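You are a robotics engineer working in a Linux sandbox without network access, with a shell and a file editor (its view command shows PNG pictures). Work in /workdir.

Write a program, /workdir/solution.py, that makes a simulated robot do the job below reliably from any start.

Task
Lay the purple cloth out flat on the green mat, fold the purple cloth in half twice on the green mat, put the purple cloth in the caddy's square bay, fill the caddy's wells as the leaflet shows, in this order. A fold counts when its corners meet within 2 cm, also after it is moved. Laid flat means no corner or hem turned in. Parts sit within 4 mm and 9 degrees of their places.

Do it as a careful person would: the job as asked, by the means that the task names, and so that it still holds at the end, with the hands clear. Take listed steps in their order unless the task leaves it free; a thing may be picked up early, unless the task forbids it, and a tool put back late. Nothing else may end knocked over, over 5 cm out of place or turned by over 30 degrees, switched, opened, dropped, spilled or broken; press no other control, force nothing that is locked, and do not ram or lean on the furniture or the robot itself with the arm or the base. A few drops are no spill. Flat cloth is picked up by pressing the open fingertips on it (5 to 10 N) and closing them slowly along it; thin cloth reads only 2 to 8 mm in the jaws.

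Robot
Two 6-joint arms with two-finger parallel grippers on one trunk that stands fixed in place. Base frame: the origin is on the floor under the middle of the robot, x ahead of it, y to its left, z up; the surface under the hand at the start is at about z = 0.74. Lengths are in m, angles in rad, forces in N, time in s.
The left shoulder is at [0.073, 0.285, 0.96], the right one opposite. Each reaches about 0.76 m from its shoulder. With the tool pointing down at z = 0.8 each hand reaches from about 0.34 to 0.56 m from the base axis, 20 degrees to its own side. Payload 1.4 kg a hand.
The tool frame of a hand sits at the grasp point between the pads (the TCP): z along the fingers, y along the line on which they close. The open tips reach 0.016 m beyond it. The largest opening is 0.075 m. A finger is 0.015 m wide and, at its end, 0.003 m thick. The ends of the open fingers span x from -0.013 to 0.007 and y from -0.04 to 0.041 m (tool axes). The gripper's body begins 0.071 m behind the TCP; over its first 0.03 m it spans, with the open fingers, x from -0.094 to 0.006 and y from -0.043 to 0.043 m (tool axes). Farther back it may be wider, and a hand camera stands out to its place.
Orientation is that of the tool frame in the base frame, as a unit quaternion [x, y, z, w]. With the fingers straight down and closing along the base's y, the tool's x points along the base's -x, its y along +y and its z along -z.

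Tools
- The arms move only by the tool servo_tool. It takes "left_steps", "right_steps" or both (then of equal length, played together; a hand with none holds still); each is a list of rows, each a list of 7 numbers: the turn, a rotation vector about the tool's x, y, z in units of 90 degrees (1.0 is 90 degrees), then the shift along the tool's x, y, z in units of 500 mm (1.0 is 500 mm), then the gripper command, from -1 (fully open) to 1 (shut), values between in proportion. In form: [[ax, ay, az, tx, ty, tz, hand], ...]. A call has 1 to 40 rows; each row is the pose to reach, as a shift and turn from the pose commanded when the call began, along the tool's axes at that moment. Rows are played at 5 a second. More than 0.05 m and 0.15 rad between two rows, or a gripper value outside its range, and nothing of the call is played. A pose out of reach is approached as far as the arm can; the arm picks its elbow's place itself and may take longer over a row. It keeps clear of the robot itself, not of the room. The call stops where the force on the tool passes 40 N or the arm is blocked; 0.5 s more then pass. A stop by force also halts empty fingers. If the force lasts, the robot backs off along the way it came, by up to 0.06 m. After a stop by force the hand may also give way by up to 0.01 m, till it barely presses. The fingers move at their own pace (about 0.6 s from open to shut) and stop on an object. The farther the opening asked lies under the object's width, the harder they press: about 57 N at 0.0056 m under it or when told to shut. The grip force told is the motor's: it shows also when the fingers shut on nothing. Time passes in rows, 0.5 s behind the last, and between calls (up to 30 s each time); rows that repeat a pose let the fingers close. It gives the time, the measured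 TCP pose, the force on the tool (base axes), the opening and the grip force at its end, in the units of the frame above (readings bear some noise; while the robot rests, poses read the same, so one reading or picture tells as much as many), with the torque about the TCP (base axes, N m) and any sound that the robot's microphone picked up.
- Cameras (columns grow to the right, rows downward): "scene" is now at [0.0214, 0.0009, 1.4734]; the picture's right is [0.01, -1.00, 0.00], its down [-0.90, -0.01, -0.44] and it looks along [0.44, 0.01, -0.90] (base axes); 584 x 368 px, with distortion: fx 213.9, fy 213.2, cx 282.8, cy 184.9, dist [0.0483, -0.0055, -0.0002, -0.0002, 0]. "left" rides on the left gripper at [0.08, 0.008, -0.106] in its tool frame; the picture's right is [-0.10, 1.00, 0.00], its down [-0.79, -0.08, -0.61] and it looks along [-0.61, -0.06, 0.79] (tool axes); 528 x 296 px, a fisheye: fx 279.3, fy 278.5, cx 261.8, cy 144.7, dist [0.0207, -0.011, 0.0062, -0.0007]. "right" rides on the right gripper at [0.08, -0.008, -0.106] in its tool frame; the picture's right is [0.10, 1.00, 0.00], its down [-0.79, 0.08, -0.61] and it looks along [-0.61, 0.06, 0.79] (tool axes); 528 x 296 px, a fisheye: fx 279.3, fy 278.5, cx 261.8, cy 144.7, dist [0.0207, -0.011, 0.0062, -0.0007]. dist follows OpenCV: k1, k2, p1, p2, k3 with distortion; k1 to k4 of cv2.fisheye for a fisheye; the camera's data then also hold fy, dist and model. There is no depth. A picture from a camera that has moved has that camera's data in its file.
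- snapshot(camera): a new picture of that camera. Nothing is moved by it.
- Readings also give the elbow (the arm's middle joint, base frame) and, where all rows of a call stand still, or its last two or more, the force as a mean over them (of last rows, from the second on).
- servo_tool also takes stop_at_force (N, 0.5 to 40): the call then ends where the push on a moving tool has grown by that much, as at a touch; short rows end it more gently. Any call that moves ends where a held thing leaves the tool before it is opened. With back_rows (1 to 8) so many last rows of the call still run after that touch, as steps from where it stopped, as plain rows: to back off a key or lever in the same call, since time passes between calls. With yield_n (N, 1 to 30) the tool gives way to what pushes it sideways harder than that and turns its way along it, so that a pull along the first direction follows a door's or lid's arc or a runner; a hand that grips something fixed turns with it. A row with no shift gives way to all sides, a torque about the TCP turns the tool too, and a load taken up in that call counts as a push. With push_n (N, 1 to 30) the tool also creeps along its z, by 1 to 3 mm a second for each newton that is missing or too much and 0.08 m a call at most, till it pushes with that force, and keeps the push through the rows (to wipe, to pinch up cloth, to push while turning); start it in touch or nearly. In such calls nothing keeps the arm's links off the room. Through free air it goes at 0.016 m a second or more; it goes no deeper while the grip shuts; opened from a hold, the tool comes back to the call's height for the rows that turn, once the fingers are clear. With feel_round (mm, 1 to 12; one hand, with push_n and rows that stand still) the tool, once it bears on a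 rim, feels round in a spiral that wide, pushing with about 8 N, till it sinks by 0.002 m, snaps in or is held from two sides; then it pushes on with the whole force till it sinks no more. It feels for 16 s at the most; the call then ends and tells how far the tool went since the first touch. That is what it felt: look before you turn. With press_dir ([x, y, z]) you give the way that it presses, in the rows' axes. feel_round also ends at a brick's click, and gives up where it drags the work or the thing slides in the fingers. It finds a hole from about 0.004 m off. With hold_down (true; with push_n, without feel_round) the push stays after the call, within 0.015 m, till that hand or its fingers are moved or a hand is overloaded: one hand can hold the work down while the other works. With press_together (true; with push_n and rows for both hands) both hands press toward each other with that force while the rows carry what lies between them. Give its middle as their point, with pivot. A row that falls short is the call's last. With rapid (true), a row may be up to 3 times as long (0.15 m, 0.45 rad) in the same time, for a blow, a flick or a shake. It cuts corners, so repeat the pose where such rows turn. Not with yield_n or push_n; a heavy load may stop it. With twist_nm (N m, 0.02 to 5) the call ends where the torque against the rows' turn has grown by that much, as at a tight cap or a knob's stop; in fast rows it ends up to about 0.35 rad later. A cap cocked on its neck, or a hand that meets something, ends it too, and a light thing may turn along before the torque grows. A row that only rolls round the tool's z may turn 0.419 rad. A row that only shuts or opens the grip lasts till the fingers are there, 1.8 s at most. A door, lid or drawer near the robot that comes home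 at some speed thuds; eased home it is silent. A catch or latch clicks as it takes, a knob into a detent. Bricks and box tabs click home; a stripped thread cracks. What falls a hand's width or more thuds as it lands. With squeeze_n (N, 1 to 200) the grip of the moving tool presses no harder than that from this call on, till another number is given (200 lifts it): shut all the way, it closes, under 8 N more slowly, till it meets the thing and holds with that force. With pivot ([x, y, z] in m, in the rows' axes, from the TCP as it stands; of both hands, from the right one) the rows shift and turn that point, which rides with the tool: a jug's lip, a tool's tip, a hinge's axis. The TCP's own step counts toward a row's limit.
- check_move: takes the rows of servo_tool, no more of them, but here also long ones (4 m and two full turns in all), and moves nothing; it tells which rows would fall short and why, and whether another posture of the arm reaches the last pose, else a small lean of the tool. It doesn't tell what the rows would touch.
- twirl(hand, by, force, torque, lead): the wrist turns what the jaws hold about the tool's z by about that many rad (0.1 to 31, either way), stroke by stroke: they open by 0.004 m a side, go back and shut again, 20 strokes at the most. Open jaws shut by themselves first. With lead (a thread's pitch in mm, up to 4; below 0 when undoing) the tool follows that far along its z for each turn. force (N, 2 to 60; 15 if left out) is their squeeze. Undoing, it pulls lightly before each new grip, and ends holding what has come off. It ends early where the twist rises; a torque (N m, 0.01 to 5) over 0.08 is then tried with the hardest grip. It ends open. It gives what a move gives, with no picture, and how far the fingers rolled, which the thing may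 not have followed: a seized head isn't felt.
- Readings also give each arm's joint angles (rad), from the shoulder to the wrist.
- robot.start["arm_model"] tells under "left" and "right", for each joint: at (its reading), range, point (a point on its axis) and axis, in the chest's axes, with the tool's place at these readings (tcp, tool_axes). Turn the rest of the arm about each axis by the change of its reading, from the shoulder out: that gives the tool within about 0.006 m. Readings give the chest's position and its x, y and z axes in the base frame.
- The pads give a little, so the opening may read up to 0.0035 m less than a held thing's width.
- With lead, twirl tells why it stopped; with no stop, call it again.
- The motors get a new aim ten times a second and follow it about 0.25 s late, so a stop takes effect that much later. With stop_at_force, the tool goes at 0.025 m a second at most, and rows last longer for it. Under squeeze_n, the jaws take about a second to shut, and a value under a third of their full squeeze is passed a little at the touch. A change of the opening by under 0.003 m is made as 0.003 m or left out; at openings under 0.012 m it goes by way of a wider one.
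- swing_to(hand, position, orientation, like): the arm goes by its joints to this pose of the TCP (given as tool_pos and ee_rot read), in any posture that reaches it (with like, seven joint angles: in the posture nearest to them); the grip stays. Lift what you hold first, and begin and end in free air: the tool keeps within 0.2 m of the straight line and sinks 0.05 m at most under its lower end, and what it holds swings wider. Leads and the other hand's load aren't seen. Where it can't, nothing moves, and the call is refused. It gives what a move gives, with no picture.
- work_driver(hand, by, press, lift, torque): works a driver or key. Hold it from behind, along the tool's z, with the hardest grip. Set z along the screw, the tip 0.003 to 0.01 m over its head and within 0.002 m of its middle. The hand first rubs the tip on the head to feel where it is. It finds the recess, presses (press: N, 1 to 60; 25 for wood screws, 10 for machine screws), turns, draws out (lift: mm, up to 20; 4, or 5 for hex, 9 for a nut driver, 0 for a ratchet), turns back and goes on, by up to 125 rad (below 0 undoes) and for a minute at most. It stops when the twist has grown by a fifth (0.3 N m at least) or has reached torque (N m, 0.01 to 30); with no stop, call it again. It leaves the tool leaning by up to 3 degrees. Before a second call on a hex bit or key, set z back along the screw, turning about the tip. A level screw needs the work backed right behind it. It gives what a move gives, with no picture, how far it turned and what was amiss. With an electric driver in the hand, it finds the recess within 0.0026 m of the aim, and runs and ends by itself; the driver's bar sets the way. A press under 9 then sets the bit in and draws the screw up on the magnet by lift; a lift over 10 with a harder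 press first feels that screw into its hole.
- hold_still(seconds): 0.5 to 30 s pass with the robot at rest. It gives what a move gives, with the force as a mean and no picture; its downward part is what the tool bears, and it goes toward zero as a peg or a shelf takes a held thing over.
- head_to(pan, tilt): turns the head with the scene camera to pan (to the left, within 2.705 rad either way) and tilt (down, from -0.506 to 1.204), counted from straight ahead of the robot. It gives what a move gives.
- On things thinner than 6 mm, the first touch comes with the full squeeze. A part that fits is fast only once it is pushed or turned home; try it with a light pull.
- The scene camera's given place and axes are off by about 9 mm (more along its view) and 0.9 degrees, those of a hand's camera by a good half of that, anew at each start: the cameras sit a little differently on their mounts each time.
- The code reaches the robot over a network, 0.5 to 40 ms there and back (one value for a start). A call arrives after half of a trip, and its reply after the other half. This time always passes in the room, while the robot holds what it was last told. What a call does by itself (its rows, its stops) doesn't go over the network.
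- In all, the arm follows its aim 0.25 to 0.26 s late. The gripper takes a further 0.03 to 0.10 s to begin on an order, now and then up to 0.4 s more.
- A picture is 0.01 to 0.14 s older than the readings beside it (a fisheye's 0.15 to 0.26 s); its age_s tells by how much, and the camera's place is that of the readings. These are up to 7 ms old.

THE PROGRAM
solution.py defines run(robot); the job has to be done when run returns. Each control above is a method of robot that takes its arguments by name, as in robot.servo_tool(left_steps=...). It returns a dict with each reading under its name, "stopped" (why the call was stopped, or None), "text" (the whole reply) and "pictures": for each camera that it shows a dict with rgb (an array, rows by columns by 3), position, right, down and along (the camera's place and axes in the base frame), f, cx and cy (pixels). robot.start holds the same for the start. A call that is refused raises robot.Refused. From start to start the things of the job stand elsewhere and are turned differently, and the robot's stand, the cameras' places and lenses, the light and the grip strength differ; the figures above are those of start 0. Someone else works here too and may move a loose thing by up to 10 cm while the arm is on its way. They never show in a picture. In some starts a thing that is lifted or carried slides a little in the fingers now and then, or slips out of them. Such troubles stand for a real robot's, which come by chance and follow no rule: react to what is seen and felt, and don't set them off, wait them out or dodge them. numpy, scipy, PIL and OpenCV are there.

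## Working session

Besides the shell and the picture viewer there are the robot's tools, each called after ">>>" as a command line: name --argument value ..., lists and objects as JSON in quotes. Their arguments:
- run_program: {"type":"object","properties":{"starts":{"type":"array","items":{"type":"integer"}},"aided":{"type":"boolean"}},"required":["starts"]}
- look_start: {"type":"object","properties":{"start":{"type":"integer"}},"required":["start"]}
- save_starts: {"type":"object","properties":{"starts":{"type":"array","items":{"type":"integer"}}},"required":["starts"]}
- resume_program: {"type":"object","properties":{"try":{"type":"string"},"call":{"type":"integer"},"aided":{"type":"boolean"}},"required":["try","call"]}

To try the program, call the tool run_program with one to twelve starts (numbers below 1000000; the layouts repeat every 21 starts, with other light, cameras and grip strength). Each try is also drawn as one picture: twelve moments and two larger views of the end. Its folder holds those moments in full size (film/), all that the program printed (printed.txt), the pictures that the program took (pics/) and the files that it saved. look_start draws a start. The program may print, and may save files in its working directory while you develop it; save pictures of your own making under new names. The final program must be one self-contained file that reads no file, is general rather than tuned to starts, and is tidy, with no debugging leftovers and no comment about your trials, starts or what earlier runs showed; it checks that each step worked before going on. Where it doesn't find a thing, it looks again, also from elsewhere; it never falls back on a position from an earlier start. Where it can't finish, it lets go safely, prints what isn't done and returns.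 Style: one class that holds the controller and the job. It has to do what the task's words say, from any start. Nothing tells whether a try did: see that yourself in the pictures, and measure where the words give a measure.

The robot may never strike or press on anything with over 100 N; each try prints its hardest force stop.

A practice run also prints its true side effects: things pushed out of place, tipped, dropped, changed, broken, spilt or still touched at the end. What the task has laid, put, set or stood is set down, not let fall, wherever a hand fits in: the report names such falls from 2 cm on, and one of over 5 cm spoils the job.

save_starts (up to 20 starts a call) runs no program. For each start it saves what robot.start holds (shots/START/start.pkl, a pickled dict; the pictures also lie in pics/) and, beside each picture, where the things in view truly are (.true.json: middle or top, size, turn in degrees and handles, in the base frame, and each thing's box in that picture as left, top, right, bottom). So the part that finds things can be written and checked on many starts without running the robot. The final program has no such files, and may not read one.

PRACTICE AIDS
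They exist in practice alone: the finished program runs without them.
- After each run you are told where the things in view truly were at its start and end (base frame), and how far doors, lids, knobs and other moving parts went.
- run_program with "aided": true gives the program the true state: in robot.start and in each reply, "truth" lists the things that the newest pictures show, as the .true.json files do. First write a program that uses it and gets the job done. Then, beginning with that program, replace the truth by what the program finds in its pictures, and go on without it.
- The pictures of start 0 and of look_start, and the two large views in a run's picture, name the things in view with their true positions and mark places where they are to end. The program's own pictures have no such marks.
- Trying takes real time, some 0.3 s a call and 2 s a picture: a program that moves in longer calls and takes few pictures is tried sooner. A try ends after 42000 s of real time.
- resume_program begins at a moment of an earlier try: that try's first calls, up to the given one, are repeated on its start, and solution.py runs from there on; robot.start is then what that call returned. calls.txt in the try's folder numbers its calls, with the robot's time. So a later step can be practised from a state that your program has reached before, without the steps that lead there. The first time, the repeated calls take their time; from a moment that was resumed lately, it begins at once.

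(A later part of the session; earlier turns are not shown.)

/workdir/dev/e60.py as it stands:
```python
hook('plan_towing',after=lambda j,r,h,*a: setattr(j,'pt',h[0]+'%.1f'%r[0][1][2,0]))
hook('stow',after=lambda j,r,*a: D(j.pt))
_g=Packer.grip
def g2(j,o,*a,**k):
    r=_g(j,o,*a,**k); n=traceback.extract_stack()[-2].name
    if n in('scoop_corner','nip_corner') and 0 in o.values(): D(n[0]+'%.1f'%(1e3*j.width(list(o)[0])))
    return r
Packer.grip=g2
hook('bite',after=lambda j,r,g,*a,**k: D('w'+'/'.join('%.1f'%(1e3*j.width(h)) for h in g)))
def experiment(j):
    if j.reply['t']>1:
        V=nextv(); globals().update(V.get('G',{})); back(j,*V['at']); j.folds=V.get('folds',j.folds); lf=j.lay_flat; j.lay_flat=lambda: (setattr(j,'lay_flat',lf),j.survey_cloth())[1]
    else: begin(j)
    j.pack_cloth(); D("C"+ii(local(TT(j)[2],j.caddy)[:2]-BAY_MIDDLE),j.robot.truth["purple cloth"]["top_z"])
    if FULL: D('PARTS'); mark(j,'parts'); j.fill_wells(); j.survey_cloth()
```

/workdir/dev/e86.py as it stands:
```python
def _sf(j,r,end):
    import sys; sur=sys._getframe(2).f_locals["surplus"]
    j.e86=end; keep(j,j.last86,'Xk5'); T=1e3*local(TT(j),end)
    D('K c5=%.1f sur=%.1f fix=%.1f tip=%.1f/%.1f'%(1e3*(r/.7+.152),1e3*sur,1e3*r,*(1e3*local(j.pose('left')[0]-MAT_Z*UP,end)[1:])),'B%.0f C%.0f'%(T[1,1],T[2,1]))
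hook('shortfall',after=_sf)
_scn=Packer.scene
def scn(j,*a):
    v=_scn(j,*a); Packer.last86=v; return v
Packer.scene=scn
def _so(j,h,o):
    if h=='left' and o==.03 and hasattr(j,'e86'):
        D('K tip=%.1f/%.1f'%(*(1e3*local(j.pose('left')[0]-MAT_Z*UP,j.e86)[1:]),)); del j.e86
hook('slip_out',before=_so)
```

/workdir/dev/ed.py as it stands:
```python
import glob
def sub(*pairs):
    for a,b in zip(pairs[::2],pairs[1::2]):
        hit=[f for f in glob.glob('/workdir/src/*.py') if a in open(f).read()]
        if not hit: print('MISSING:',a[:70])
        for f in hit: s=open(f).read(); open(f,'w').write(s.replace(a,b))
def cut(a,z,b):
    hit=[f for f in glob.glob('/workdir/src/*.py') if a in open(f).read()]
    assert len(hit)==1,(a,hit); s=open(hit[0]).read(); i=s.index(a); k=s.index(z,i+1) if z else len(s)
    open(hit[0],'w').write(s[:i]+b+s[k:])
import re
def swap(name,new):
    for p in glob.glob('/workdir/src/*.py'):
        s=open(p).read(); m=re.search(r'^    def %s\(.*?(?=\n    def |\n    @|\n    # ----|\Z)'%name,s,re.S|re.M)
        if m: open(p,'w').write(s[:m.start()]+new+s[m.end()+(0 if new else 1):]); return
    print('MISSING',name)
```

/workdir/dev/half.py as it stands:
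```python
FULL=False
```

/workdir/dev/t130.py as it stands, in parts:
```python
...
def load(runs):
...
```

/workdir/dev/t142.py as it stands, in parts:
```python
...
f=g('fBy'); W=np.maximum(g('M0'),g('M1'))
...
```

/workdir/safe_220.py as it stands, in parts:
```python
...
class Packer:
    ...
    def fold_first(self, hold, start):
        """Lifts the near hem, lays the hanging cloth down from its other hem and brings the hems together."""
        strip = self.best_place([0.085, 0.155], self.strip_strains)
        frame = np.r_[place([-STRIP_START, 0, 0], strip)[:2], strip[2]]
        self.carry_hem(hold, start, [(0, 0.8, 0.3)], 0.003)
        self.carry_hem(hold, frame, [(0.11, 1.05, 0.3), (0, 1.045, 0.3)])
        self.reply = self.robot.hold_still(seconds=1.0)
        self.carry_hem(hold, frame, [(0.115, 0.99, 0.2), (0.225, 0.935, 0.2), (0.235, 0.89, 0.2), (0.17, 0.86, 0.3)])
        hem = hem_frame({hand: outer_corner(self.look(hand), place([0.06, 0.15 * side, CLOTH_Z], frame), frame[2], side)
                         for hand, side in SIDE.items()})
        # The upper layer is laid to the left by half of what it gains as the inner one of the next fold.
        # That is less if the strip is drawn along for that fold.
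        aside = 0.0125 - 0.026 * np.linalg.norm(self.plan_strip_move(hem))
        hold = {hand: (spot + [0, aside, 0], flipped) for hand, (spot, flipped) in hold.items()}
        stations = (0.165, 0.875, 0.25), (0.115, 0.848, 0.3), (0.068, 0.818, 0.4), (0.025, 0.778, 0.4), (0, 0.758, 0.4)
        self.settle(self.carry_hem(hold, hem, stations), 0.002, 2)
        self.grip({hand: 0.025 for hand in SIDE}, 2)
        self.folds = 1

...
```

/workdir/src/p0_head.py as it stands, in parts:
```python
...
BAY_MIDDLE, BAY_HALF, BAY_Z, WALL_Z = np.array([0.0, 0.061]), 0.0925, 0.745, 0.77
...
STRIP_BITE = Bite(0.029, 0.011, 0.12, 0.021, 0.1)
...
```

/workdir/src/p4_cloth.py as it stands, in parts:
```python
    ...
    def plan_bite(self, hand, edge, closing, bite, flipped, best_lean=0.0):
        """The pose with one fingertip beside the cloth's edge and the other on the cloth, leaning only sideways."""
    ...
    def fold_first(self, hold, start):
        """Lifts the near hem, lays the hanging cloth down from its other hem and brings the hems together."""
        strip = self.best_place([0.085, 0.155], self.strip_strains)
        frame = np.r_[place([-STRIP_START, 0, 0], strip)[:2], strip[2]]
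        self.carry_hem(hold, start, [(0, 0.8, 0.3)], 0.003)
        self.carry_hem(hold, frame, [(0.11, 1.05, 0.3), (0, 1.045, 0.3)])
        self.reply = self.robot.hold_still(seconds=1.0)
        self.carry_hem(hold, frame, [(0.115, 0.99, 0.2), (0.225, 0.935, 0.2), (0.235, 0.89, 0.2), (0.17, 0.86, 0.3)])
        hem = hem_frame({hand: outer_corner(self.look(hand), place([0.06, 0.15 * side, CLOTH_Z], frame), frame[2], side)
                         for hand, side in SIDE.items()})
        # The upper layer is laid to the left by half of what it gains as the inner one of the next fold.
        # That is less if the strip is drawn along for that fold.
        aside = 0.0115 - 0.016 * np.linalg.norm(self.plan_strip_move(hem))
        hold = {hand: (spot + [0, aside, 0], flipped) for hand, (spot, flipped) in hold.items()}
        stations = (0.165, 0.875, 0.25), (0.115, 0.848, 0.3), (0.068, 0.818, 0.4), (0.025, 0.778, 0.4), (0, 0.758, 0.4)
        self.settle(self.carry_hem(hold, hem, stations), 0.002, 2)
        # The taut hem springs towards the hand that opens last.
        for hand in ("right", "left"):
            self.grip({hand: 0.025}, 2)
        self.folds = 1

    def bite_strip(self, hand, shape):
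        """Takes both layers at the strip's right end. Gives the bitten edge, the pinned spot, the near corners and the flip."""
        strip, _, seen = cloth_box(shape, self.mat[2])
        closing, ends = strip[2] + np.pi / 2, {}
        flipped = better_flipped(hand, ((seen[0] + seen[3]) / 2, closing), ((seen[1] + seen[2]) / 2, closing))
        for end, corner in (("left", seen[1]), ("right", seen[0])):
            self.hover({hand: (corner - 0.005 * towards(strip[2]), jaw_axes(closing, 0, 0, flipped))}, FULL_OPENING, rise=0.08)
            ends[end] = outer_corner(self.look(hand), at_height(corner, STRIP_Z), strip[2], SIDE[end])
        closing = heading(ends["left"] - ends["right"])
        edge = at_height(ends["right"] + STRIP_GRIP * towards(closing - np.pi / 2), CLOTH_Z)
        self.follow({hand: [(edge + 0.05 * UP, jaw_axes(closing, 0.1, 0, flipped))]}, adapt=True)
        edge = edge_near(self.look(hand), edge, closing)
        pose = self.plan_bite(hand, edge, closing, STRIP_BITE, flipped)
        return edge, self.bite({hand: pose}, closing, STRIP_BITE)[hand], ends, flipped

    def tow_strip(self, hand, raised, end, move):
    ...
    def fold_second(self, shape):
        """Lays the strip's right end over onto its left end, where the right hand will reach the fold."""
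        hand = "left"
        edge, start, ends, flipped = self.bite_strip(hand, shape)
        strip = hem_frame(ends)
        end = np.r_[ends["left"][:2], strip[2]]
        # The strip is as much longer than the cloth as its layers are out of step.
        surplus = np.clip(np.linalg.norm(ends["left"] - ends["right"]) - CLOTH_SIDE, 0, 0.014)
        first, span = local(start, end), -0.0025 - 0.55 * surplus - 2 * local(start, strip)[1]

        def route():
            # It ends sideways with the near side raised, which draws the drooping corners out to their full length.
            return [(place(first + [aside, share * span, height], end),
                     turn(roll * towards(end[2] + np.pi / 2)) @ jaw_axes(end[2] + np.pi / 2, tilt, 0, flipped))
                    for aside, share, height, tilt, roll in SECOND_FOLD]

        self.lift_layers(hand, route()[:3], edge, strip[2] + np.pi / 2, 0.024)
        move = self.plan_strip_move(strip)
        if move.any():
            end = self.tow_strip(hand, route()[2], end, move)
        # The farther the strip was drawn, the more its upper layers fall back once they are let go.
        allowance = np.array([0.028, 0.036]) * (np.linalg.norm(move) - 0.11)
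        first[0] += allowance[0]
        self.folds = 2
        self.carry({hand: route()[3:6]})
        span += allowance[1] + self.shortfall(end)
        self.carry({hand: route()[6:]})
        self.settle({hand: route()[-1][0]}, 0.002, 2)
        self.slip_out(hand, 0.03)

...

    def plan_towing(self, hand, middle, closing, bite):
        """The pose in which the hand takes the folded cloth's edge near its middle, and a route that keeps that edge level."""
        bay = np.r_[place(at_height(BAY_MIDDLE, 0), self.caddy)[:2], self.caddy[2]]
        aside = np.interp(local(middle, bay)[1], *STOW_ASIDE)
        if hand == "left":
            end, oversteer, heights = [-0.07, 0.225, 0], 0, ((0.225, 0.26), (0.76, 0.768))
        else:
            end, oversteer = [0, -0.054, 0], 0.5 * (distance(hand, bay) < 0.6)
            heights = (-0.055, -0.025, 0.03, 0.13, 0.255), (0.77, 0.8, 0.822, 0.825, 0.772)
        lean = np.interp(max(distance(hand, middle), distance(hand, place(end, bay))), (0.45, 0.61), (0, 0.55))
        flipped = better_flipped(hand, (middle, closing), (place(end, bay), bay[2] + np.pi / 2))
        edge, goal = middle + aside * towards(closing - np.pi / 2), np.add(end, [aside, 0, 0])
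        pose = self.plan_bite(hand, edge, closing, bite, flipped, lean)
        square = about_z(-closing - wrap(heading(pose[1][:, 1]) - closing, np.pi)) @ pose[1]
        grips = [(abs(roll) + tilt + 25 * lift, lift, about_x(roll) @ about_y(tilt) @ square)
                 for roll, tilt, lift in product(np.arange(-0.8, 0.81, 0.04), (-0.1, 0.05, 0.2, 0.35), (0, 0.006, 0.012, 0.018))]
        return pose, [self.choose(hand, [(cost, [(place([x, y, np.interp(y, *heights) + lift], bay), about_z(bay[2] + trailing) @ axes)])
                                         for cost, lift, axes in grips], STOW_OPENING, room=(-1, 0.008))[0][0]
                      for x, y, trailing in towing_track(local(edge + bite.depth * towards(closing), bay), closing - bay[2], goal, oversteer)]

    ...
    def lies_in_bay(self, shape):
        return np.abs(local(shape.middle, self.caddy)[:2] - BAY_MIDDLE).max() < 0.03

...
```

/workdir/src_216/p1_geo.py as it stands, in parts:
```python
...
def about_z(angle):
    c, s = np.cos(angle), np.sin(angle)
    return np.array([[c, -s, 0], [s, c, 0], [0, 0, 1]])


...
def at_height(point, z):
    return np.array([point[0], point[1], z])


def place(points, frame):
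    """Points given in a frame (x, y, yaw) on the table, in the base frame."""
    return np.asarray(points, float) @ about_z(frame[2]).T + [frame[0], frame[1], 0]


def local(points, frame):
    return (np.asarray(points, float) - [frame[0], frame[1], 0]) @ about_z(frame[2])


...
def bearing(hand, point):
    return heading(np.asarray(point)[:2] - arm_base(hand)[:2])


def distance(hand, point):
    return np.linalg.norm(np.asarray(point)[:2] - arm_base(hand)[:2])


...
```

```bash
cd /workdir && for f in e42 e46 e50 e51 e62 e67 e68 e69 e83; do echo "#### $f"; head -c 900 dev/$f.py; done; grep -n "def \|\"\"\"" dev/p4_with_tugs.py.txt | grep -i -A1 "tug\|true\|square\|gap"
```

```text
#### e42
_tc=Packer.top_corner
def tcn(j,h,p,f,s): _tc(j,h,p,f,s); return TT(j)[3 if j.folds==2 else (1+s)//2]
Packer.top_corner=tcn
def experiment(j):
    begin(j); s=j.pack_cloth(); E=local(s.edge,j.caddy)[:,:2]-BAY_MIDDLE; D('bay',ii(E.min(0)),ii(E.max(0)),'top',j.robot.truth['purple cloth']['top_z'])
    j.top_corner('right',place([-.075,.135,.767],j.caddy),j.caddy[2],1); D('\nPARTS'); j.fill_wells(); D('\nDONE')
#### e46
hook('plan_towing',after=lambda j,r,h,*a: D(h[0]+'%.1f'%r[0][1][2,0]))
def experiment(j):
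    if j.reply['t']>1:
        V=nextv(); back(j,*V['at']); j.folds=V.get('folds',j.folds); lf=j.lay_flat; j.lay_flat=lambda: (setattr(j,'lay_flat',lf),j.survey_cloth())[1]
    else: begin(j)
    j.pack_cloth(); bayshot(j)
hook('bite',after=lambda j,r,g,*a,**k: D('w'+'/'.join('%.1f'%(1e3*j.width(h)) for h in g)))
#### e50
def rel(j,tag,h):
    v=j.snapshot(h); v.hidden=np.zeros(1); keep(j,v,'XB'+tag); P=local(TT(j),j.mat); d=P-P[1]; e=d-getattr(j,'d0',d); j.d0=d
    D(tag+' '+','.join('%.0f/%.0f'%tuple(1e3*e[i,:2]) for i in (2,0,3)).replace('-0','0'))
hook('bite',lambda j,g,c: rel(j,'0',*g),lambda j,r,g,c: (rel(j,'b',*g),D('w%.0f'%(1e3*j.width(*g)))))
_c=Packer.carry
def carry(j,routes,step=.02):
    (h,r),=routes.items()
    for i,(a,b) in enumerate(((0,1),(1,6),(6,11),(11,99))): _c(j,{h:r[a:b]},step); rel(j,'c',h)
Packer.carry=carry
hook('slip_out',after=lambda j,r,h: rel(j,'r',h))
def experiment(j):
    V=nextv(); back(j,*V['at']); globals().update(V.get('g',{}))
    for i in range(2):
        s=j.survey_cloth()
        if local(s.middle,j.caddy)[1]>CADDY_HALF[1]: j.stow(s)
    j.survey_cloth(); bayshot(j)
#### e51
def iron(j,V,h='right'):
    bay=np.r_[place(at_height(BAY_MIDDLE,0),j.caddy)[:2],j.caddy[2]]; j.rise(h); j.swing({h:j.viewpoint(h,at_height(bay,.76),.3)},{h:FULL_OPENING})
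    seen=cloth_box(cloth_near(j.look(h),at_height(bay,.76),.15),bay[2])[2]; c=bay[2]+np.pi/2; way=towards(c)
    tip=at_height(seen[0]+V.get('y',.018)*way+V.get('x',.015)*towards(bay[2]),V.get('z',.756)); fl=better_flipped(h,(tip,c))
    pose=j.choose(h,[(abs(l),[(tip,jaw_axes(c,V.get('t',.1),l,fl))]) for l in np.arange(-.8,.81,.05)],0.0)[0][0]
    j.hover({h:pose},0.004,rise=.05); rel(j,'i0',h); j.follow({h:[pose]},.01); j.settle({h:tip},.002,2); rel(j,'ip',h)
    if V.get('wipe'): j.follow({h:[(tip+V['wipe']*way+.003*UP,pose[1])]},.01,adapt=True); rel(j,'iw',h)
    j.rise(h,z=.82); rel(j,'iu',h); gaps(j); D(j.robot.truth['purple cloth']['top_z'])
def experiment(j):
    V=nextv(); back(j,*V['at']); globals().update(V#### e62
def disp(j,tag,absolute=False):
    j.scene(); T=local(TT(j),j.mat); d=(T-j.T0)[:,:2]; d=d if absolute else d-d[2]
    D(tag,*[n+'%d/%d'%tuple(np.round(1e3*v)) for n,v in zip('ABCD',d) if absolute or n!='C'])
def stow2(self,shape,V):
    stack, size, _ = cloth_box(shape, self.mat[2]); hand='right'
    edge = place([0, -size[1] / 2, STACK_Z], stack)
    self.swing({hand: self.viewpoint(hand, edge, 0.28)}, {hand: FULL_OPENING})
    seen = cloth_box(cloth_near(self.look(hand), at_height(stack, STACK_Z), 0.15), stack[2])[2]
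    edge, closing = seen[0] + (0.5 + STOW_ASIDE / 0.15) * (seen[3] - seen[0]), heading(seen[3] - seen[0]) + np.pi / 2
    pose, route = self.plan_towing(hand, edge, closing)
    if 'under' in V:
        axes=pose[1]; o=V.get('open',.045); way=towards(closing); y=axes[:,1]*np.sign(axes[:,1]@way)
        low=at_height(edge,MAT_Z+.005*abs(axes[2,0])+.002)
        p=(low-.012#### e67
def _so(j,h,o):
    if o==STOW_OPENING:
        step(j,'t'); p,R=j.pose(h); C=lambda: D('C'+ii(local(TT(j)[2],j.caddy)-[*BAY_MIDDLE,.745])); C()
        for d in (.02,.035,.05):
            g=p+d*towards(j.caddy[2]+np.pi/2)-.008*UP; j.follow({h:[(g,R)]},.006); j.settle({h:g},.003,1); step(j,'p'); C(); keep(j,j.look(h),'Lp')
hook('slip_out',before=_so)
hook('stow',after=lambda j,*a: bayshot(j))
#### e68
_c=Packer.carry
def c2(j,routes,step=.02):
    if traceback.extract_stack()[-2].name!='stow': return _c(j,routes,step)
    (h,R),=routes.items(); bay=np.r_[place(at_height(BAY_MIDDLE,0),j.caddy)[:2],j.caddy[2]]
    j.snapshot('scene'); T9=TT(j)-TT(j)[2]
    for ch in [[0]]+np.array_split(np.arange(1,len(R)),7):
        _c(j,{h:[R[i] for i in ch]},step)
        if 'watch' in VAR:
            try: j.swing({'left':j.viewpoint('left',TT(j).mean(0)*.6+.4*j.pose(h)[0],.25,0,.86,.9)})
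            except Exception as e: pass
            v=j.snapshot('left'); keep(j,v,'XT')
        j.snapshot('scene'); T=TT(j); d=np.round(1e3*(T-T[2]-T9)@about_z(j.mat[2])).astype(int)
        D('  tip',ii(local(j.pose(h)[0],bay)),'C',ii(local(T[2],bay)),*['%d/%d'%tuple(d[i,:2]) for i in(0,1,3)])
Packer.carry=c2
VAR={"watch":1}
#### e69
_c=Packer.carry
STEP,HI=.015,0
def c2(j,routes,step=.02):
    if traceback.extract_stack()[-2].name!='stow': return _c(j,routes,step)
    (h,R),=routes.items(); bay=np.r_[place(at_height(BAY_MIDDLE,0),j.caddy)[:2],j.caddy[2]]
    _c(j,{h:[(t+HI*np.interp(local(t,bay)[1],(-.054,-.025,.02,.11,.24),(0,.55,1,1,0))*UP,a) for t,a in R]},STEP)
Packer.carry=c2
#### e83
_cy=Packer.carry
def cy3(j,routes,*a):
    if [f.name for f in traceback.extract_stack()][-2]!='stow' or not globals().get('SPLIT'): return _cy(j,routes,*a)
    (h,r),=routes.items(); bay=np.r_[place([0,.061,0],j.caddy)[:2],j.caddy[2]]
    j.swing({'left':j.viewpoint('left',place([-.05,.2,.77],bay),.36,0,.85,1.0)})
    for i,p in enumerate(r):
        _cy(j,{h:[p]},*a); keep(j,j.look('left'),'XT%d'%i); T=local(TT(j),bay); q=local(j.pose(h)[0],bay); ax=j.pose(h)[1]
        D(i,ii(q),'%.0f'%np.degrees(wrap(heading(ax[:,1])-bay[2]-np.pi/2,np.pi)),'C'+ii(T[2]),*[ii(T[k]-T[2]) for k in(1,3)])
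Packer.carry=cy3
222:    def spread(self, hem, gently=True):
223:        """Lifts the cloth by one hem till it hangs open, and draws it down onto the mat."""
--
322:    def tug(self, hand, edge, closing, shift):
323:        """Pinches up the layer on top just inside its edge, and shifts it."""
--
335:        """Tugs the top layer's near corner on this side till it lies over `goal`. Gives its place."""
345:    def top_corner(self, hand, point, facing, side):
```

```bash
cd /workdir/dev && python3 t139.py 217,218,220,221,224,225,226,230 && cat > t144.py <<'Q'
import pickle,numpy as np,sys
np.set_printoptions(precision=3,suppress=True,linewidth=200)
R=[r for r in pickle.load(open('stow.pkl','rb')) if r['w']>7]
for r in R:
    if r['run']<220:
        for k in '01': r['mx'+k]+=.028*(r['tow']-110); r['my'+k]+=.036*(r['tow']-110)
    r['new']=r['run']>=225
g=lambda k:np.array([r[k] for r in R],float); print(len(R))
for K in (['tow','dist','sur','ws','c5','new'],['tow','dist','sur']):
  X=np.c_[np.ones(len(R)),np.array([g(k)-g(k).mean() for k in K]).T]; print(K,[round(g(k).mean(),1) for k in K])
  for t in 'mx0 mx1 my0 my1 ADx0 ADx1 Bx0 sum0 sum1 yaw1 x1 y1'.split():
    b=np.linalg.lstsq(X,g(t),rcond=None)[0]; e=(g(t)-X@b).std(); se=e*np.sqrt(np.diag(np.linalg.inv(X.T@X))); print(t,'%.1f sd %.1f->%.1f'%(b[0],g(t).std(),e),*['%s %.3f(%.1f)'%x for x in zip(K,b[1:],(b/se)[1:])])
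Q
python3 t144.py; python3 t142.py | cut -c1-250
```

```text
94
['tow', 'dist', 'sur', 'ws', 'c5', 'new'] [np.float64(75.6), np.float64(518.5), np.float64(5.4), np.float64(6.6), np.float64(154.8), np.float64(0.4)]
mx0 2.8 sd 4.6->4.2 tow 0.026(3.3) dist -0.010(-1.1) sur -0.208(-1.3) ws -0.910(-2.0) c5 0.108(0.7) new -1.123(-1.2)
mx1 -1.4 sd 4.9->4.4 tow 0.022(2.7) dist -0.022(-2.4) sur -0.419(-2.4) ws -0.766(-1.7) c5 0.467(3.1) new -0.829(-0.9)
my0 -0.0 sd 3.7->3.1 tow 0.033(5.7) dist -0.015(-2.3) sur 0.264(2.2) ws 0.402(1.2) c5 0.067(0.6) new 0.098(0.1)
my1 0.5 sd 5.3->4.6 tow 0.029(3.4) dist -0.038(-3.9) sur -0.077(-0.4) ws 0.898(1.8) c5 0.310(1.9) new 1.482(1.5)
ADx0 1.7 sd 6.0->5.6 tow -0.022(-2.1) dist 0.006(0.5) sur -0.410(-1.9) ws 0.016(0.0) c5 -0.251(-1.3) new 0.413(0.3)
ADx1 -1.8 sd 5.0->4.5 tow -0.004(-0.5) dist 0.009(0.9) sur -0.738(-4.2) ws -0.203(-0.4) c5 -0.076(-0.5) new 1.134(1.2)
Bx0 -1.0 sd 4.0->3.8 tow -0.005(-0.7) dist 0.019(2.5) sur 0.227(1.5) ws 0.269(0.7) c5 -0.069(-0.5) new 1.415(1.8)
sum0 13.4 sd 4.2->3.6 tow -0.019(-2.9) dist -0.002(-0.2) sur -0.515(-3.7) ws 0.268(0.7) c5 0.410(3.3) new -0.773(-1.0)
sum1 14.7 sd 4.6->4.2 tow -0.008(-1.1) dist -0.013(-1.5) sur -0.447(-2.7) ws -0.230(-0.5) c5 0.233(1.6) new 0.996(1.1)
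yaw1 1.9 sd 4.8->4.5 tow 0.017(2.1) dist -0.003(-0.3) sur 0.170(1.0) ws -0.105(-0.2) c5 -0.239(-1.5) new -0.567(-0.6)
x1 3.5 sd 6.7->5.6 tow -0.033(-3.2) dist -0.030(-2.6) sur -0.151(-0.7) ws 0.296(0.5) c5 0.274(1.4) new -0.285(-0.2)
y1 -1.8 sd 3.7->3.7 tow -0.006(-0.8) dist 0.014(1.8) sur -0.074(-0.5) ws -0.075(-0.2) c5 -0.106(-0.8) new 0.059(0.1)
['tow', 'dist', 'sur'] [np.float64(75.6), np.float64(518.5), np.float64(5.4)]
mx0 2.8 sd 4.6->4.4 tow 0.022(2.8) dist -0.006(-0.7) sur -0.121(-0.8)
mx1 -1.4 sd 4.9->4.7 tow 0.015(1.7) dist -0.017(-1.7) sur -0.170(-1.0)
my0 -0.0 sd 3.7->3.1 tow 0.033(6.0) dist -0.015(-2.4) sur 0.276(2.5)
my1 0.5 sd 5.3->4.9 tow 0.029(3.3) dist -0.040(-4.0) sur 0.033(0.2)
ADx0 1.7 sd 6.0->5.7 tow -0.020(-2.0) dist 0.004(0.4) sur -0.525(-2.6)
ADx1 -1.8 sd 5.0->4.5 tow -0.004(-0.5) dist 0.008(0.9) sur -0.755(-4.7)
Bx0 -1.0 sd 4.0->3.8 tow -0.003(-0.5) dist 0.017(2.2) sur 0.191(1.4)
sum0 13.4 sd 4.2->3.8 tow -0.022(-3.3) dist 0.000(0.0) sur -0.343(-2.6)
sum1 14.7 sd 4.6->4.3 tow -0.011(-1.5) dist -0.011(-1.3) sur -0.320(-2.1)
yaw1 1.9 sd 4.8->4.6 tow 0.019(2.3) dist -0.003(-0.4) sur 0.060(0.4)
x1 3.5 sd 6.7->5.7 tow -0.035(-3.4) dist -0.029(-2.5) sur -0.040(-0.2)
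y1 -1.8 sd 3.7->3.7 tow -0.005(-0.7) dist 0.014(1.8) sur -0.119(-0.9)
94
0 4 10 M0 15.5±4.0 M1 18.3±5.7 By0 3.2±2.1 ADy0 11.5±5.0 my0 0.5±4.0 my1 0.9±5.6 ADx0 7.2±2.9 mx0 3.5±3.9 2
5 6 22 M0 13.1±3.4 M1 14.8±3.8 By0 5.5±2.7 ADy0 8.8±5.6 my0 -0.0±3.0 my1 2.4±5.5 ADx0 1.2±5.3 mx0 3.0±4.1 2
7 8 20 M0 13.3±3.2 M1 13.6±2.8 By0 7.1±2.0 ADy0 6.3±6.2 my0 -0.6±3.7 my1 -0.2±4.7 ADx0 0.9±5.2 mx0 3.5±4.5 2
9 10 24 M0 12.8±3.9 M1 14.1±4.1 By0 9.0±2.8 ADy0 3.8±3.4 my0 0.6±4.0 my1 0.6±5.7 ADx0 1.3±6.2 mx0 2.6±5.2 3
11 17 18 M0 14.8±3.7 M1 15.4±2.5 By0 12.0±2.8 ADy0 0.7±4.1 my0 0.5±4.0 my1 -0.9±5.8 ADx0 0.5±6.9 mx0 2.4±5.0 1
all 94 fBy 8.0 [-1.   7.7  1.7  5.7  2.8 -0.  -0.6  7.2 -1.8  7.4 -1.4  0.5] [4.  3.7 6.  6.  4.6 3.7 3.7 4.8 5.  6.3 4.9 5.3] 14.0 -> 13.3 Bx By ADx mx my [-0.9  0.8 -1.5 -0.3 -0.6]
tow 40 fBy 7.3 [-1.   7.8  0.4  3.9  4.7  1.7 -0.8  7.2 -1.3  6.  -0.9  0.9] [4.2 3.5 6.8 5.8 4.4 3.1 3.5 4.2 5.8 6.5 4.7 5.2] 14.7 -> 12.5 Bx By ADx mx my [-1.6  0.5 -0.9 -1.9 -1.3]
near 34 fBy 7.9 [-1.6  7.4  3.2  8.   1.7 -0.5 -0.7  7.4 -1.7  9.2 -1.   2.4] [4.  4.2 5.4 6.  4.1 3.5 4.  5.5 5.  5.6 4.4 4.5] 15.3 -> 13.1 Bx By ADx mx my [ 0.9  1.4 -2.2 -0.4 -1.3]
far 20 fBy 9.4 [ 0.1  8.1  1.7  5.5  1.  -2.5  0.2  7.1 -2.9  7.2 -3.1 -3.6] [3.2 3.5 4.5 5.  4.8 3.4 3.4 4.7 2.9 6.  5.5 4.7] 13.6 -> 9.6 Bx By ADx mx my [-1.3  0.5 -1.2  1.5  3.1]
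```

```bash
cd /workdir && python3 - <<'Q'
import sys; sys.path.insert(0,'dev')
from ed import *
sub('aside = 0.0115 - 0.016 * np.linalg.norm','aside = 0.0125 - 0.026 * np.linalg.norm',
'''        # The farther the strip was drawn, the more its upper layers fall back once they are let go.
        allowance = np.array([0.028, 0.036]) * (np.linalg.norm(move) - 0.11)
''','''        # The farther the right hand has to reach into the bay, the more the upper layers fall back on the way there.
        allowance = np.array([0.02, 0.032]) * (distance("right", self.bay()) - 0.565)
''','''        bay = np.r_[place(at_height(BAY_MIDDLE, 0), self.caddy)[:2], self.caddy[2]]
''','''        bay = self.bay()
''','''    def plan_towing(self''','''    def bay(self):
        return np.r_[place(at_height(BAY_MIDDLE, 0), self.caddy)[:2], self.caddy[2]]

    def plan_towing(self''','np.abs(local(shape.middle, self.caddy)[:2] - BAY_MIDDLE).max()','np.abs(local(shape.middle, self.bay())[:2]).max()')
Q
cd dev; cat > t145.py <<'Q'
import sys,glob,pickle,cv2,numpy as np,re
exec(''.join(open(f).read() for f in sorted(glob.glob('/workdir/src/p[01]*.py'))))
O=[]
for d in sorted(sum((glob.glob('/workdir/runs/%s_*'%p) for p in sys.argv[1].split(',')),[])):
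  L=pickle.load(open(d+'/log.pkl','rb')); I=[i for i,e in enumerate(L) if e.get('tag','').startswith('left_behind')]
  if len(I)!=1: continue
  a,b=L[I[0]-1],L[I[0]]; P,Q=[1e3*local([x for x in e['truth'] if x['name']=='purple cloth'][0]['own_corners'],e['mat']) for e in(a,b)]
  t=open(d+'/dbg.txt').read(); w=re.findall(r'w(\S+)\n(?:tow.*\n)?K c5=(\S+)',t); s=int(d.split('start')[1])
  lag=np.load(d+'/lag.npy'); l=lag[lag[:,0]>0]; p=a['tool'][0]; k=[i for i in range(len(l)) if 9<=l[i,1]<=12 and l[i,-1]<.78 and l[i-1,1]==1 and np.linalg.norm(l[i,-3:-1]-p[:2])<.07 and l[i-1,16]>5]
  if not k or not w: continue
  k=k[0]; Rm=about_z(a['mat'][2]); mv=1e3*(l[k,-3:]-l[k-1,-3:])@Rm
  O.append([int(d.split('/')[-1][:3]),s,s%21,float(w[0][0]),float(w[0][1]),Q[1,1]-P[1,1],Q[2,1]-P[2,1],1e3*distance('left',p),np.degrees(bearing('left',p)-a['mat'][2]),P[0,1]-P[3,1],*mv,*(l[k-1,14:17]@Rm),*(l[k,14:17]@Rm)])
O=np.array(O); N='run s L w c5 dB dC dist bear Ay mx my mz F0x F0y F0z F1x F1y F1z'.split(); print(len(O),N)
for o in O[np.argsort(O[:,5])][:22]: print(*['%.0f'%v if i!=3 else v for i,v in enumerate(o)])
print(*['%s %.1f±%.1f r%.2f|'%(n,O[:,i].mean(),O[:,i].std(),np.corrcoef(O[:,i],O[:,5])[0,1]) for i,n in enumerate(N) if i>2])
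Q
python3 t145.py 217,218,220,221,224,225,226,230
```

```text
0 ['run', 's', 'L', 'w', 'c5', 'dB', 'dC', 'dist', 'bear', 'Ay', 'mx', 'my', 'mz', 'F0x', 'F0y', 'F0z', 'F1x', 'F1y', 'F1z']Traceback (most recent call last):
  File "/workdir/dev/t145.py", line 14, in <module>
    for o in O[np.argsort(O[:,5])][:22]: print(*['%.0f'%v if i!=3 else v for i,v in enumerate(o)])
                          ~^^^^^
IndexError: too many indices for array: array is 1-dimensional, but 2 were indexed
```

```bash
cd /workdir/dev && python3 - <<'Q'
import pickle,numpy as np
np.set_printoptions(precision=3,suppress=True,linewidth=200)
d='/workdir/runs/230_start683'
L=pickle.load(open(d+'/log.pkl','rb')); print([(e['n'],e.get('tag','')[:12],None if e.get('tool') is None else e['tool'][0]) for e in L if 105<e['n']<140])
lag=np.load(d+'/lag.npy'); l=lag[lag[:,0]>0]
for r in l[-28:-12]: print(int(r[1]),r[14:])
Q
```

```text
[(108, 'Xc1', None), (112, 'bite_strip l', array([0.316, 0.243, 0.84 ])), (117, 'bite_strip l', array([ 0.374, -0.054,  0.838])), (120, 'bite_strip l', array([ 0.429, -0.045,  0.808])), (136, 'left_behind ', array([0.41 , 0.063, 0.874])), (138, 'Xk5', None)]
11 [ 0.1   -0.1    1.1    0.317  0.242  0.912]
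3 [-0.3   -0.8    0.6    0.318  0.247  0.838]
2 [ 0.2   -0.3   -1.1    0.32   0.247  0.877]
8 [-2.1    3.3   -1.1    0.374 -0.054  0.914]
3 [-1.6    2.4    0.9    0.372 -0.056  0.841]
3 [-5.7    5.5    0.7    0.427 -0.046  0.811]
1 [-1.8    2.3   -0.3    0.429 -0.046  0.811]
3 [-3.5    4.     0.4    0.425 -0.036  0.779]
1 [ 4.9   -3.9   -0.9    0.422 -0.032  0.776]
1 [-3.     3.7   -0.3    0.425 -0.035  0.785]
1 [ 2.8   -2.4   -0.9    0.423 -0.034  0.775]
2 [ 3.4   -2.1    0.4    0.423 -0.035  0.766]
1 [-1.     0.6    3.1    0.423 -0.035  0.765]
1 [-1.4    1.6    3.5    0.423 -0.035  0.765]
1 [-1.6    1.8    4.3    0.423 -0.035  0.764]
1 [ 0.1   -0.2    5.6    0.423 -0.035  0.764]
```

```bash
cd /workdir/dev && sed -i 's/9<=l\[i,1\]<=12/6<=l[i,1]<=12/; s/ and l\[i-1,16\]>5/ and l[i-1,16]>3/' t145.py && python3 t145.py 217,218,220,221,224,225,226,230
```

```text
95 ['run', 's', 'L', 'w', 'c5', 'dB', 'dC', 'dist', 'bear', 'Ay', 'mx', 'my', 'mz', 'F0x', 'F0y', 'F0z', 'F1x', 'F1y', 'F1z']
217 495 12 4.6 159 -10 0 456 -48 12 2 15 2 -0 -1 7 -4 -0 9
225 646 16 7.0 161 -9 0 449 -49 14 -0 16 1 -2 3 8 -3 -2 11
224 620 11 6.4 158 -5 0 506 -49 12 2 13 1 -0 2 9 1 -6 10
230 683 11 4.6 156 -5 1 505 -50 12 3 11 1 1 -1 7 -3 1 8
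230 691 19 6.8 159 -4 -1 399 -53 23 2 16 2 0 0 9 0 -6 12
224 625 16 6.1 153 -3 0 460 -49 17 0 17 1 -1 1 9 -0 -2 11
221 557 11 6.3 161 -3 -1 514 -49 12 1 16 1 -2 5 8 2 -6 9
224 609 0 4.7 155 -3 0 420 -49 16 -0 18 1 -2 0 8 -2 -2 10
221 587 20 6.7 155 -3 0 479 -53 17 -0 18 2 -3 3 8 -1 -3 12
220 543 18 6.5 154 -3 0 417 -50 13 0 21 2 -2 2 8 -2 -2 9
218 497 14 4.7 158 -3 0 436 -23 18 0 18 1 -3 0 9 -1 -6 12
224 627 18 6.1 158 -3 0 428 -52 17 -1 18 1 -0 1 7 1 -4 9
225 642 12 6.5 154 -3 0 449 -48 12 1 19 3 -4 5 8 4 -6 10
217 490 7 6.5 154 -2 0 360 -35 10 2 15 1 -1 -0 8 2 -8 12
226 662 11 4.2 164 -2 0 501 -49 14 2 12 1 1 -2 8 -3 -1 8
218 515 11 6.4 156 -2 0 493 -48 14 1 18 1 -1 2 7 3 -6 10
225 631 1 6.4 158 -2 0 448 -55 15 -2 19 1 -1 1 8 -1 -4 10
226 669 18 8.2 154 -2 0 428 -48 12 2 13 2 -2 1 8 2 -6 9
226 653 2 5.2 155 -2 0 417 -30 10 1 13 2 1 -1 8 1 -5 9
226 657 6 6.2 153 -2 0 430 -49 10 2 18 1 1 0 8 1 -5 9
225 636 6 6.6 160 -2 0 434 -48 15 -0 18 1 2 -2 8 -0 -4 11
220 526 1 8.6 155 -2 0 443 -55 10 1 17 2 -0 2 8 -1 -2 11
w 6.6±1.0 r0.26| c5 154.9±3.6 r-0.33| dB -1.0±1.8 r1.00| dC -0.0±0.2 r-0.01| dist 432.7±39.7 r-0.29| bear -39.9±16.4 r0.29| Ay 13.1±3.2 r-0.20| mx 0.4±1.3 r-0.16| my 19.0±2.9 r0.49| mz 1.2±0.6 r-0.23| F0x -0.2±1.5 r0.20| F0y -0.0±1.5 r-0.31| F0z 7.8±0.6 r-0.13| F1x 0.6±2.2 r0.30| F1y -4.4±1.9 r-0.32| F1z 9.6±1.7 r-0.08|
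```

```bash
cd /workdir/dev && cat >> t145.py <<'Q'
for a,b in ((300,390),(390,420),(420,440),(440,470),(470,530)):
    s=(O[:,7]>a)&(O[:,7]<=b); print(a,b,s.sum(),*['%s %.1f±%.1f'%(N[i],O[s,i].mean(),O[s,i].std()) for i in (11,5,3,4)])
print(np.polyfit(O[:,7],O[:,11],1))
Q
python3 t145.py 217,218,220,221,224,225,226,230 | tail -6
```

```text
300 390 11 my 20.0±2.9 dB -0.3±0.8 w 6.8±0.4 c5 152.9±3.0
390 420 25 my 19.6±2.5 dB -0.6±1.1 w 6.6±1.2 c5 154.8±4.0
420 440 22 my 18.5±2.4 dB -0.7±1.0 w 6.9±0.9 c5 155.1±2.9
440 470 19 my 19.9±2.8 dB -1.8±2.9 w 6.7±1.0 c5 154.7±2.9
470 530 18 my 17.2±3.3 dB -1.6±1.7 w 6.1±1.0 c5 156.2±4.1
[-2.16803816e-02  2.83761734e+01]
```

```bash
cd /workdir && python3 - <<'Q'
import sys; sys.path.insert(0,'dev')
from ed import *
sub('''        pose = self.plan_bite(hand, edge, closing, STRIP_BITE, flipped)
        return edge, self.bite({hand: pose}, closing, STRIP_BITE)[hand], ends, flipped
''','''        # A stretched arm gives way more.
        bite = STRIP_BITE._replace(lead=STRIP_BITE.lead * max(distance(hand, edge) / 0.42, 1))
        return edge, self.bite({hand: self.plan_bite(hand, edge, closing, bite, flipped)}, closing, bite)[hand], ends, flipped
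''')
Q
./mk.sh dev/cl.py dev/pa.py dev/ca.py dev/half.py dev/e60.py dev/e86.py
```

```text
NO ATTR last86 2231
NO ATTR pt 2215
```

>>> run_program --starts '[692,693,694,695,698,699,700,704,705,706,708,709]' --aided true

```text
start 692: the program ran to its end; ended at 282 s after 175 calls; force stops 0; side effects: none; picture: runs/231_start692/film.png
truly, at the start (base frame, m): purple cloth middle [0.516, -0.191, 0.749], its own corners [[0.617, -0.229, 0.762], [0.333, -0.183, 0.766], [0.389, -0.181, 0.748], [0.674, -0.124, 0.743]], 43% lying open; green mat top [0.511, 0.104, 0.741], turned -79.0 degrees; caddy's square bay top [0.631, -0.36, 0.745], turned -79.0 degrees; wax tin middle [0.493, -0.434, 0.76], turned -71.0 degrees; chrome paste tin middle [0.487, -0.528, 0.76], turned -114.0 degrees; alloy polish bottle middle [0.471, -0.35, 0.782], turned 72.0 degrees; touch-up paint bottle middle [0.429, -0.458, 0.77], turned 133.0 degrees; visor spray bottle middle [0.402, -0.535, 0.785], turned 51.0 degrees; saddle soap bottle middle [0.359, -0.311, 0.78], turned 93.0 degrees; spoke brush middle [0.479, -0.604, 0.777], turned 114.0 degrees
truly, at the end (base frame, m):

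start 693: the program ran to its end; ended at 290 s after 185 calls; force stops 0; side effects: none; picture: runs/231_start693/film.png
truly, at the start (base frame, m): purple cloth middle [0.394, -0.103, 0.749], its own corners [[0.497, -0.137, 0.762], [0.211, -0.103, 0.766], [0.267, -0.099, 0.748], [0.549, -0.03, 0.743]], 43% lying open; green mat top [0.376, 0.191, 0.741], turned -77.0 degrees; caddy's square bay top [0.517, -0.268, 0.745], turned -77.0 degrees; wax tin middle [0.315, -0.39, 0.76], turned 96.0 degrees; chrome paste tin middle [0.383, -0.455, 0.76], turned -109.0 degrees; alloy polish bottle middle [0.378, -0.337, 0.782], turned -143.0 degrees; touch-up paint bottle middle [0.245, -0.412, 0.77], turned -130.0 degrees; visor spray bottle middle [0.303, -0.475, 0.785], turned 6.0 degrees; saddle soap bottle middle [0.279, -0.33, 0.78], turned 141.0 degrees; spoke brush middle [0.24, -0.201, 0.777], turned -31.0 degrees; caddy middle [0.531, -0.327, 0.755], turned -77.0 degrees
truly, at the end (base frame, m):

start 694: the program ran to its end; ended at 276 s after 170 calls; force stops 0; side effects: none; picture: runs/231_start694/film.png
truly, at the start (base frame, m): purple cloth middle [0.424, -0.208, 0.749], its own corners [[0.522, -0.254, 0.762], [0.242, -0.185, 0.766], [0.299, -0.187, 0.748], [0.587, -0.154, 0.743]], 43% lying open; green mat top [0.443, 0.086, 0.741], turned -84.0 degrees; caddy's square bay top [0.526, -0.386, 0.745], turned -84.0 degrees; wax tin middle [0.265, -0.42, 0.76], turned 27.0 degrees; chrome paste tin middle [0.364, -0.424, 0.76], turned 151.0 degrees; alloy polish bottle middle [0.278, -0.541, 0.782], turned 158.0 degrees; touch-up paint bottle middle [0.348, -0.5, 0.77], turned -160.0 degrees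; visor spray bottle middle [0.312, -0.651, 0.785], turned 32.0 degrees; saddle soap bottle middle [0.374, -0.335, 0.78], turned 28.0 degrees; spoke brush middle [0.405, -0.608, 0.777], turned 71.0 degrees; caddy middle [0.532, -0.446, 0.755], turned -84.0 degrees
truly, at the end (base frame, m):

start 695: the program ran to its end; ended at 298 s after 180 calls; force stops 0; side effects: none; picture: runs/231_start695/film.png
truly, at the start (base frame, m): purple cloth middle [0.501, 0.01, 0.749], its own corners [[0.594, -0.045, 0.762], [0.322, 0.05, 0.766], [0.378, 0.042, 0.748], [0.668, 0.048, 0.743]], 43% lying open; green mat top [0.548, 0.301, 0.741], turned -89.0 degrees; caddy's square bay top [0.585, -0.177, 0.745], turned -89.0 degrees; wax tin middle [0.412, -0.128, 0.76], turned -57.0 degrees; chrome paste tin middle [0.372, -0.392, 0.76], turned -126.0 degrees; alloy polish bottle middle [0.427, -0.319, 0.782], turned -61.0 degrees; touch-up paint bottle middle [0.361, -0.295, 0.77], turned 110.0 degrees; visor spray bottle middle [0.364, -0.221, 0.785], turned -42.0 degrees; saddle soap bottle middle [0.31, -0.083, 0.78], turned 64.0 degrees; spoke brush middle [0.422, -0.212, 0.777], turned 42.0 degrees
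truly, at the end (base frame, m):

start 698: the program ran to its end; ended at 322 s after 196 calls; force stops 0; side effects: none; picture: runs/231_start698/film.png
truly, at the start (base frame, m): purple cloth middle [0.496, 0.03, 0.749], its own corners [[0.598, -0.005, 0.762], [0.313, 0.033, 0.766], [0.369, 0.037, 0.748], [0.652, 0.101, 0.743]], 43% lying open; green mat top [0.483, 0.324, 0.741], turned -77.0 degrees; caddy's square bay top [0.617, -0.136, 0.745], turned -77.0 degrees; wax tin middle [0.435, -0.325, 0.76], turned 78.0 degrees; chrome paste tin middle [0.519, -0.397, 0.76], turned 119.0 degrees; alloy polish bottle middle [0.332, -0.085, 0.782], turned -128.0 degrees; touch-up paint bottle middle [0.457, -0.171, 0.77], turned 120.0 degrees; visor spray bottle middle [0.402, -0.161, 0.785], turned -155.0 degrees; saddle soap bottle middle [0.453, -0.089, 0.78], turned -150.0 degrees; spoke brush middle [0.43, -0.229, 0.777], turned -91.0 degrees
truly, at the end (base frame, m):

start 699: the program ran to its end; ended at 290 s after 174 calls; force stops 0; side effects: none; picture: runs/231_start699/film.png
truly, at the start (base frame, m): purple cloth middle [0.402, -0.211, 0.749], its own corners [[0.491, -0.272, 0.762], [0.225, -0.161, 0.766], [0.281, -0.172, 0.748], [0.571, -0.183, 0.743]], 43% lying open; green mat top [0.465, 0.076, 0.741], turned -92.0 degrees; caddy's square bay top [0.475, -0.403, 0.745], turned -92.0 degrees; wax tin middle [0.285, -0.437, 0.76], turned 117.0 degrees; chrome paste tin middle [0.298, -0.593, 0.76], turned 167.0 degrees; alloy polish bottle middle [0.216, -0.639, 0.782], turned -40.0 degrees; touch-up paint bottle middle [0.237, -0.309, 0.77], turned 69.0 degrees; visor spray bottle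 middle [0.25, -0.529, 0.785], turned 114.0 degrees; saddle soap bottle middle [0.312, -0.524, 0.78], turned -96.0 degrees; spoke brush middle [0.217, -0.38, 0.777], turned -76.0 degrees; caddy middle [0.473, -0.464, 0.755], turned -92.0 degrees
truly, at the end (base frame, m):

start 700: the program ran to its end; ended at 311 s after 199 calls; force stops 0; side effects: none; picture: runs/231_start700/film.png
truly, at the start (base frame, m): purple cloth middle [0.459, 0.081, 0.749], its own corners [[0.562, 0.047, 0.762], [0.276, 0.082, 0.766], [0.332, 0.086, 0.748], [0.614, 0.154, 0.743]], 43% lying open; green mat top [0.442, 0.375, 0.741], turned -77.0 degrees; caddy's square bay top [0.582, -0.084, 0.745], turned -77.0 degrees; wax tin middle [0.43, -0.119, 0.76], turned -78.0 degrees; chrome paste tin middle [0.496, -0.331, 0.76], turned -81.0 degrees; alloy polish bottle middle [0.392, -0.057, 0.782], turned 8.0 degrees; touch-up paint bottle middle [0.318, -0.111, 0.77], turned 51.0 degrees; visor spray bottle middle [0.422, -0.281, 0.785], turned -30.0 degrees; saddle soap bottle middle [0.37, -0.153, 0.78], turned 107.0 degrees; spoke brush middle [0.39, -0.361, 0.777], turned -106.0 degrees; caddy middle [0.596, -0.143, 0.755], turned -77.0 degrees
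truly, at the end (base frame, m):

start 704: the program ran to its end; ended at 294 s after 183 calls; force stops 0; side effects: none; picture: runs/231_start704/film.png
truly, at the start (base frame, m): purple cloth middle [0.531, -0.209, 0.749], its own corners [[0.628, -0.255, 0.762], [0.349, -0.187, 0.766], [0.405, -0.189, 0.748], [0.693, -0.155, 0.743]], 43% lying open; green mat top [0.549, 0.085, 0.741], turned -83.0 degrees; caddy's square bay top [0.633, -0.387, 0.745], turned -83.0 degrees; wax tin middle [0.412, -0.489, 0.76], turned 68.0 degrees; chrome paste tin middle [0.462, -0.358, 0.76], turned -9.0 degrees; alloy polish bottle middle [0.499, -0.573, 0.782], turned 27.0 degrees; touch-up paint bottle middle [0.444, -0.639, 0.77], turned 32.0 degrees; visor spray bottle middle [0.435, -0.583, 0.785], turned -165.0 degrees; saddle soap bottle middle [0.396, -0.343, 0.78], turned -105.0 degrees; spoke brush middle [0.495, -0.501, 0.777], turned 171.0 degrees
truly, at the end (base frame, m):

start 705: the program ran to its end; ended at 276 s after 172 calls; force stops 0; side effects: none; picture: runs/231_start705/film.png
truly, at the start (base frame, m): purple cloth middle [0.425, -0.22, 0.749], its own corners [[0.515, -0.279, 0.762], [0.247, -0.174, 0.766], [0.303, -0.184, 0.748], [0.593, -0.188, 0.743]], 43% lying open; green mat top [0.481, 0.069, 0.741], turned -91.0 degrees; caddy's square bay top [0.502, -0.41, 0.745], turned -91.0 degrees; wax tin middle [0.354, -0.432, 0.76], turned -89.0 degrees; chrome paste tin middle [0.328, -0.62, 0.76], turned 100.0 degrees; alloy polish bottle middle [0.352, -0.337, 0.782], turned -26.0 degrees; touch-up paint bottle middle [0.353, -0.501, 0.77], turned -58.0 degrees; visor spray bottle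 middle [0.258, -0.597, 0.785], turned 107.0 degrees; saddle soap bottle middle [0.259, -0.447, 0.78], turned 88.0 degrees; spoke brush middle [0.245, -0.385, 0.777], turned -16.0 degrees; caddy middle [0.501, -0.471, 0.755], turned -91.0 degrees
truly, at the end (base frame, m):

start 706: the program ran to its end; ended at 288 s after 178 calls; force stops 0; side effects: none; picture: runs/231_start706/film.png
truly, at the start (base frame, m): purple cloth middle [0.466, -0.227, 0.749], its own corners [[0.565, -0.271, 0.762], [0.284, -0.21, 0.766], [0.341, -0.21, 0.748], [0.628, -0.17, 0.744]], 42% lying open; green mat top [0.499, 0.062, 0.741], turned -82.0 degrees; caddy's square bay top [0.593, -0.408, 0.745], turned -82.0 degrees; wax tin middle [0.367, -0.499, 0.76], turned 136.0 degrees; chrome paste tin middle [0.439, -0.627, 0.76], turned 69.0 degrees; alloy polish bottle middle [0.345, -0.366, 0.782], turned -81.0 degrees; touch-up paint bottle middle [0.451, -0.516, 0.77], turned -21.0 degrees; visor spray bottle middle [0.41, -0.563, 0.785], turned -87.0 degrees; saddle soap bottle middle [0.43, -0.404, 0.78], turned 171.0 degrees; spoke brush middle [0.334, -0.569, 0.777], turned 102.0 degrees; caddy middle [0.602, -0.469, 0.755], turned -82.0 degrees
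truly, at the end (base frame, m):

start 708: the program ran to its end; ended at 302 s after 183 calls; force stops 0; side effects: none; picture: runs/231_start708/film.png
truly, at the start (base frame, m): purple cloth middle [0.52, 0.054, 0.749], its own corners [[0.604, -0.013, 0.762], [0.348, 0.118, 0.766], [0.402, 0.103, 0.748], [0.69, 0.069, 0.743]], 43% lying open; green mat top [0.606, 0.336, 0.741], turned -97.0 degrees; caddy's square bay top [0.577, -0.143, 0.745], turned -97.0 degrees; wax tin middle [0.334, -0.17, 0.76], turned -175.0 degrees; chrome paste tin middle [0.393, -0.343, 0.76], turned -31.0 degrees; alloy polish bottle middle [0.401, -0.262, 0.782], turned 119.0 degrees; touch-up paint bottle middle [0.326, -0.303, 0.77], turned -99.0 degrees; visor spray bottle middle [0.313, -0.243, 0.785], turned 140.0 degrees; saddle soap bottle middle [0.358, -0.074, 0.78], turned 42.0 degrees; spoke brush middle [0.417, -0.145, 0.777], turned -44.0 degrees; caddy middle [0.57, -0.203, 0.755], turned -97.0 degrees
truly, at the end (base frame, m):

start 709: the program ran to its end; ended at 282 s after 179 calls; force stops 0; side effects: none; picture: runs/231_start709/film.png
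truly, at the start (base frame, m): purple cloth middle [0.491, -0.181, 0.749], its own corners [[0.589, -0.226, 0.762], [0.309, -0.16, 0.766], [0.366, -0.162, 0.748], [0.654, -0.126, 0.743]], 43% lying open; green mat top [0.507, 0.113, 0.741], turned -83.0 degrees; caddy's square bay top [0.595, -0.358, 0.745], turned -83.0 degrees; wax tin middle [0.443, -0.524, 0.76], turned 32.0 degrees; chrome paste tin middle [0.367, -0.46, 0.76], turned -83.0 degrees; alloy polish bottle middle [0.317, -0.226, 0.782], turned -176.0 degrees; touch-up paint bottle middle [0.448, -0.423, 0.77], turned -144.0 degrees; visor spray bottle middle [0.449, -0.604, 0.785], turned -143.0 degrees; saddle soap bottle middle [0.365, -0.396, 0.78], turned 143.0 degrees; spoke brush middle [0.441, -0.335, 0.777], turned 30.0 degrees
truly, at the end (base frame, m):
```

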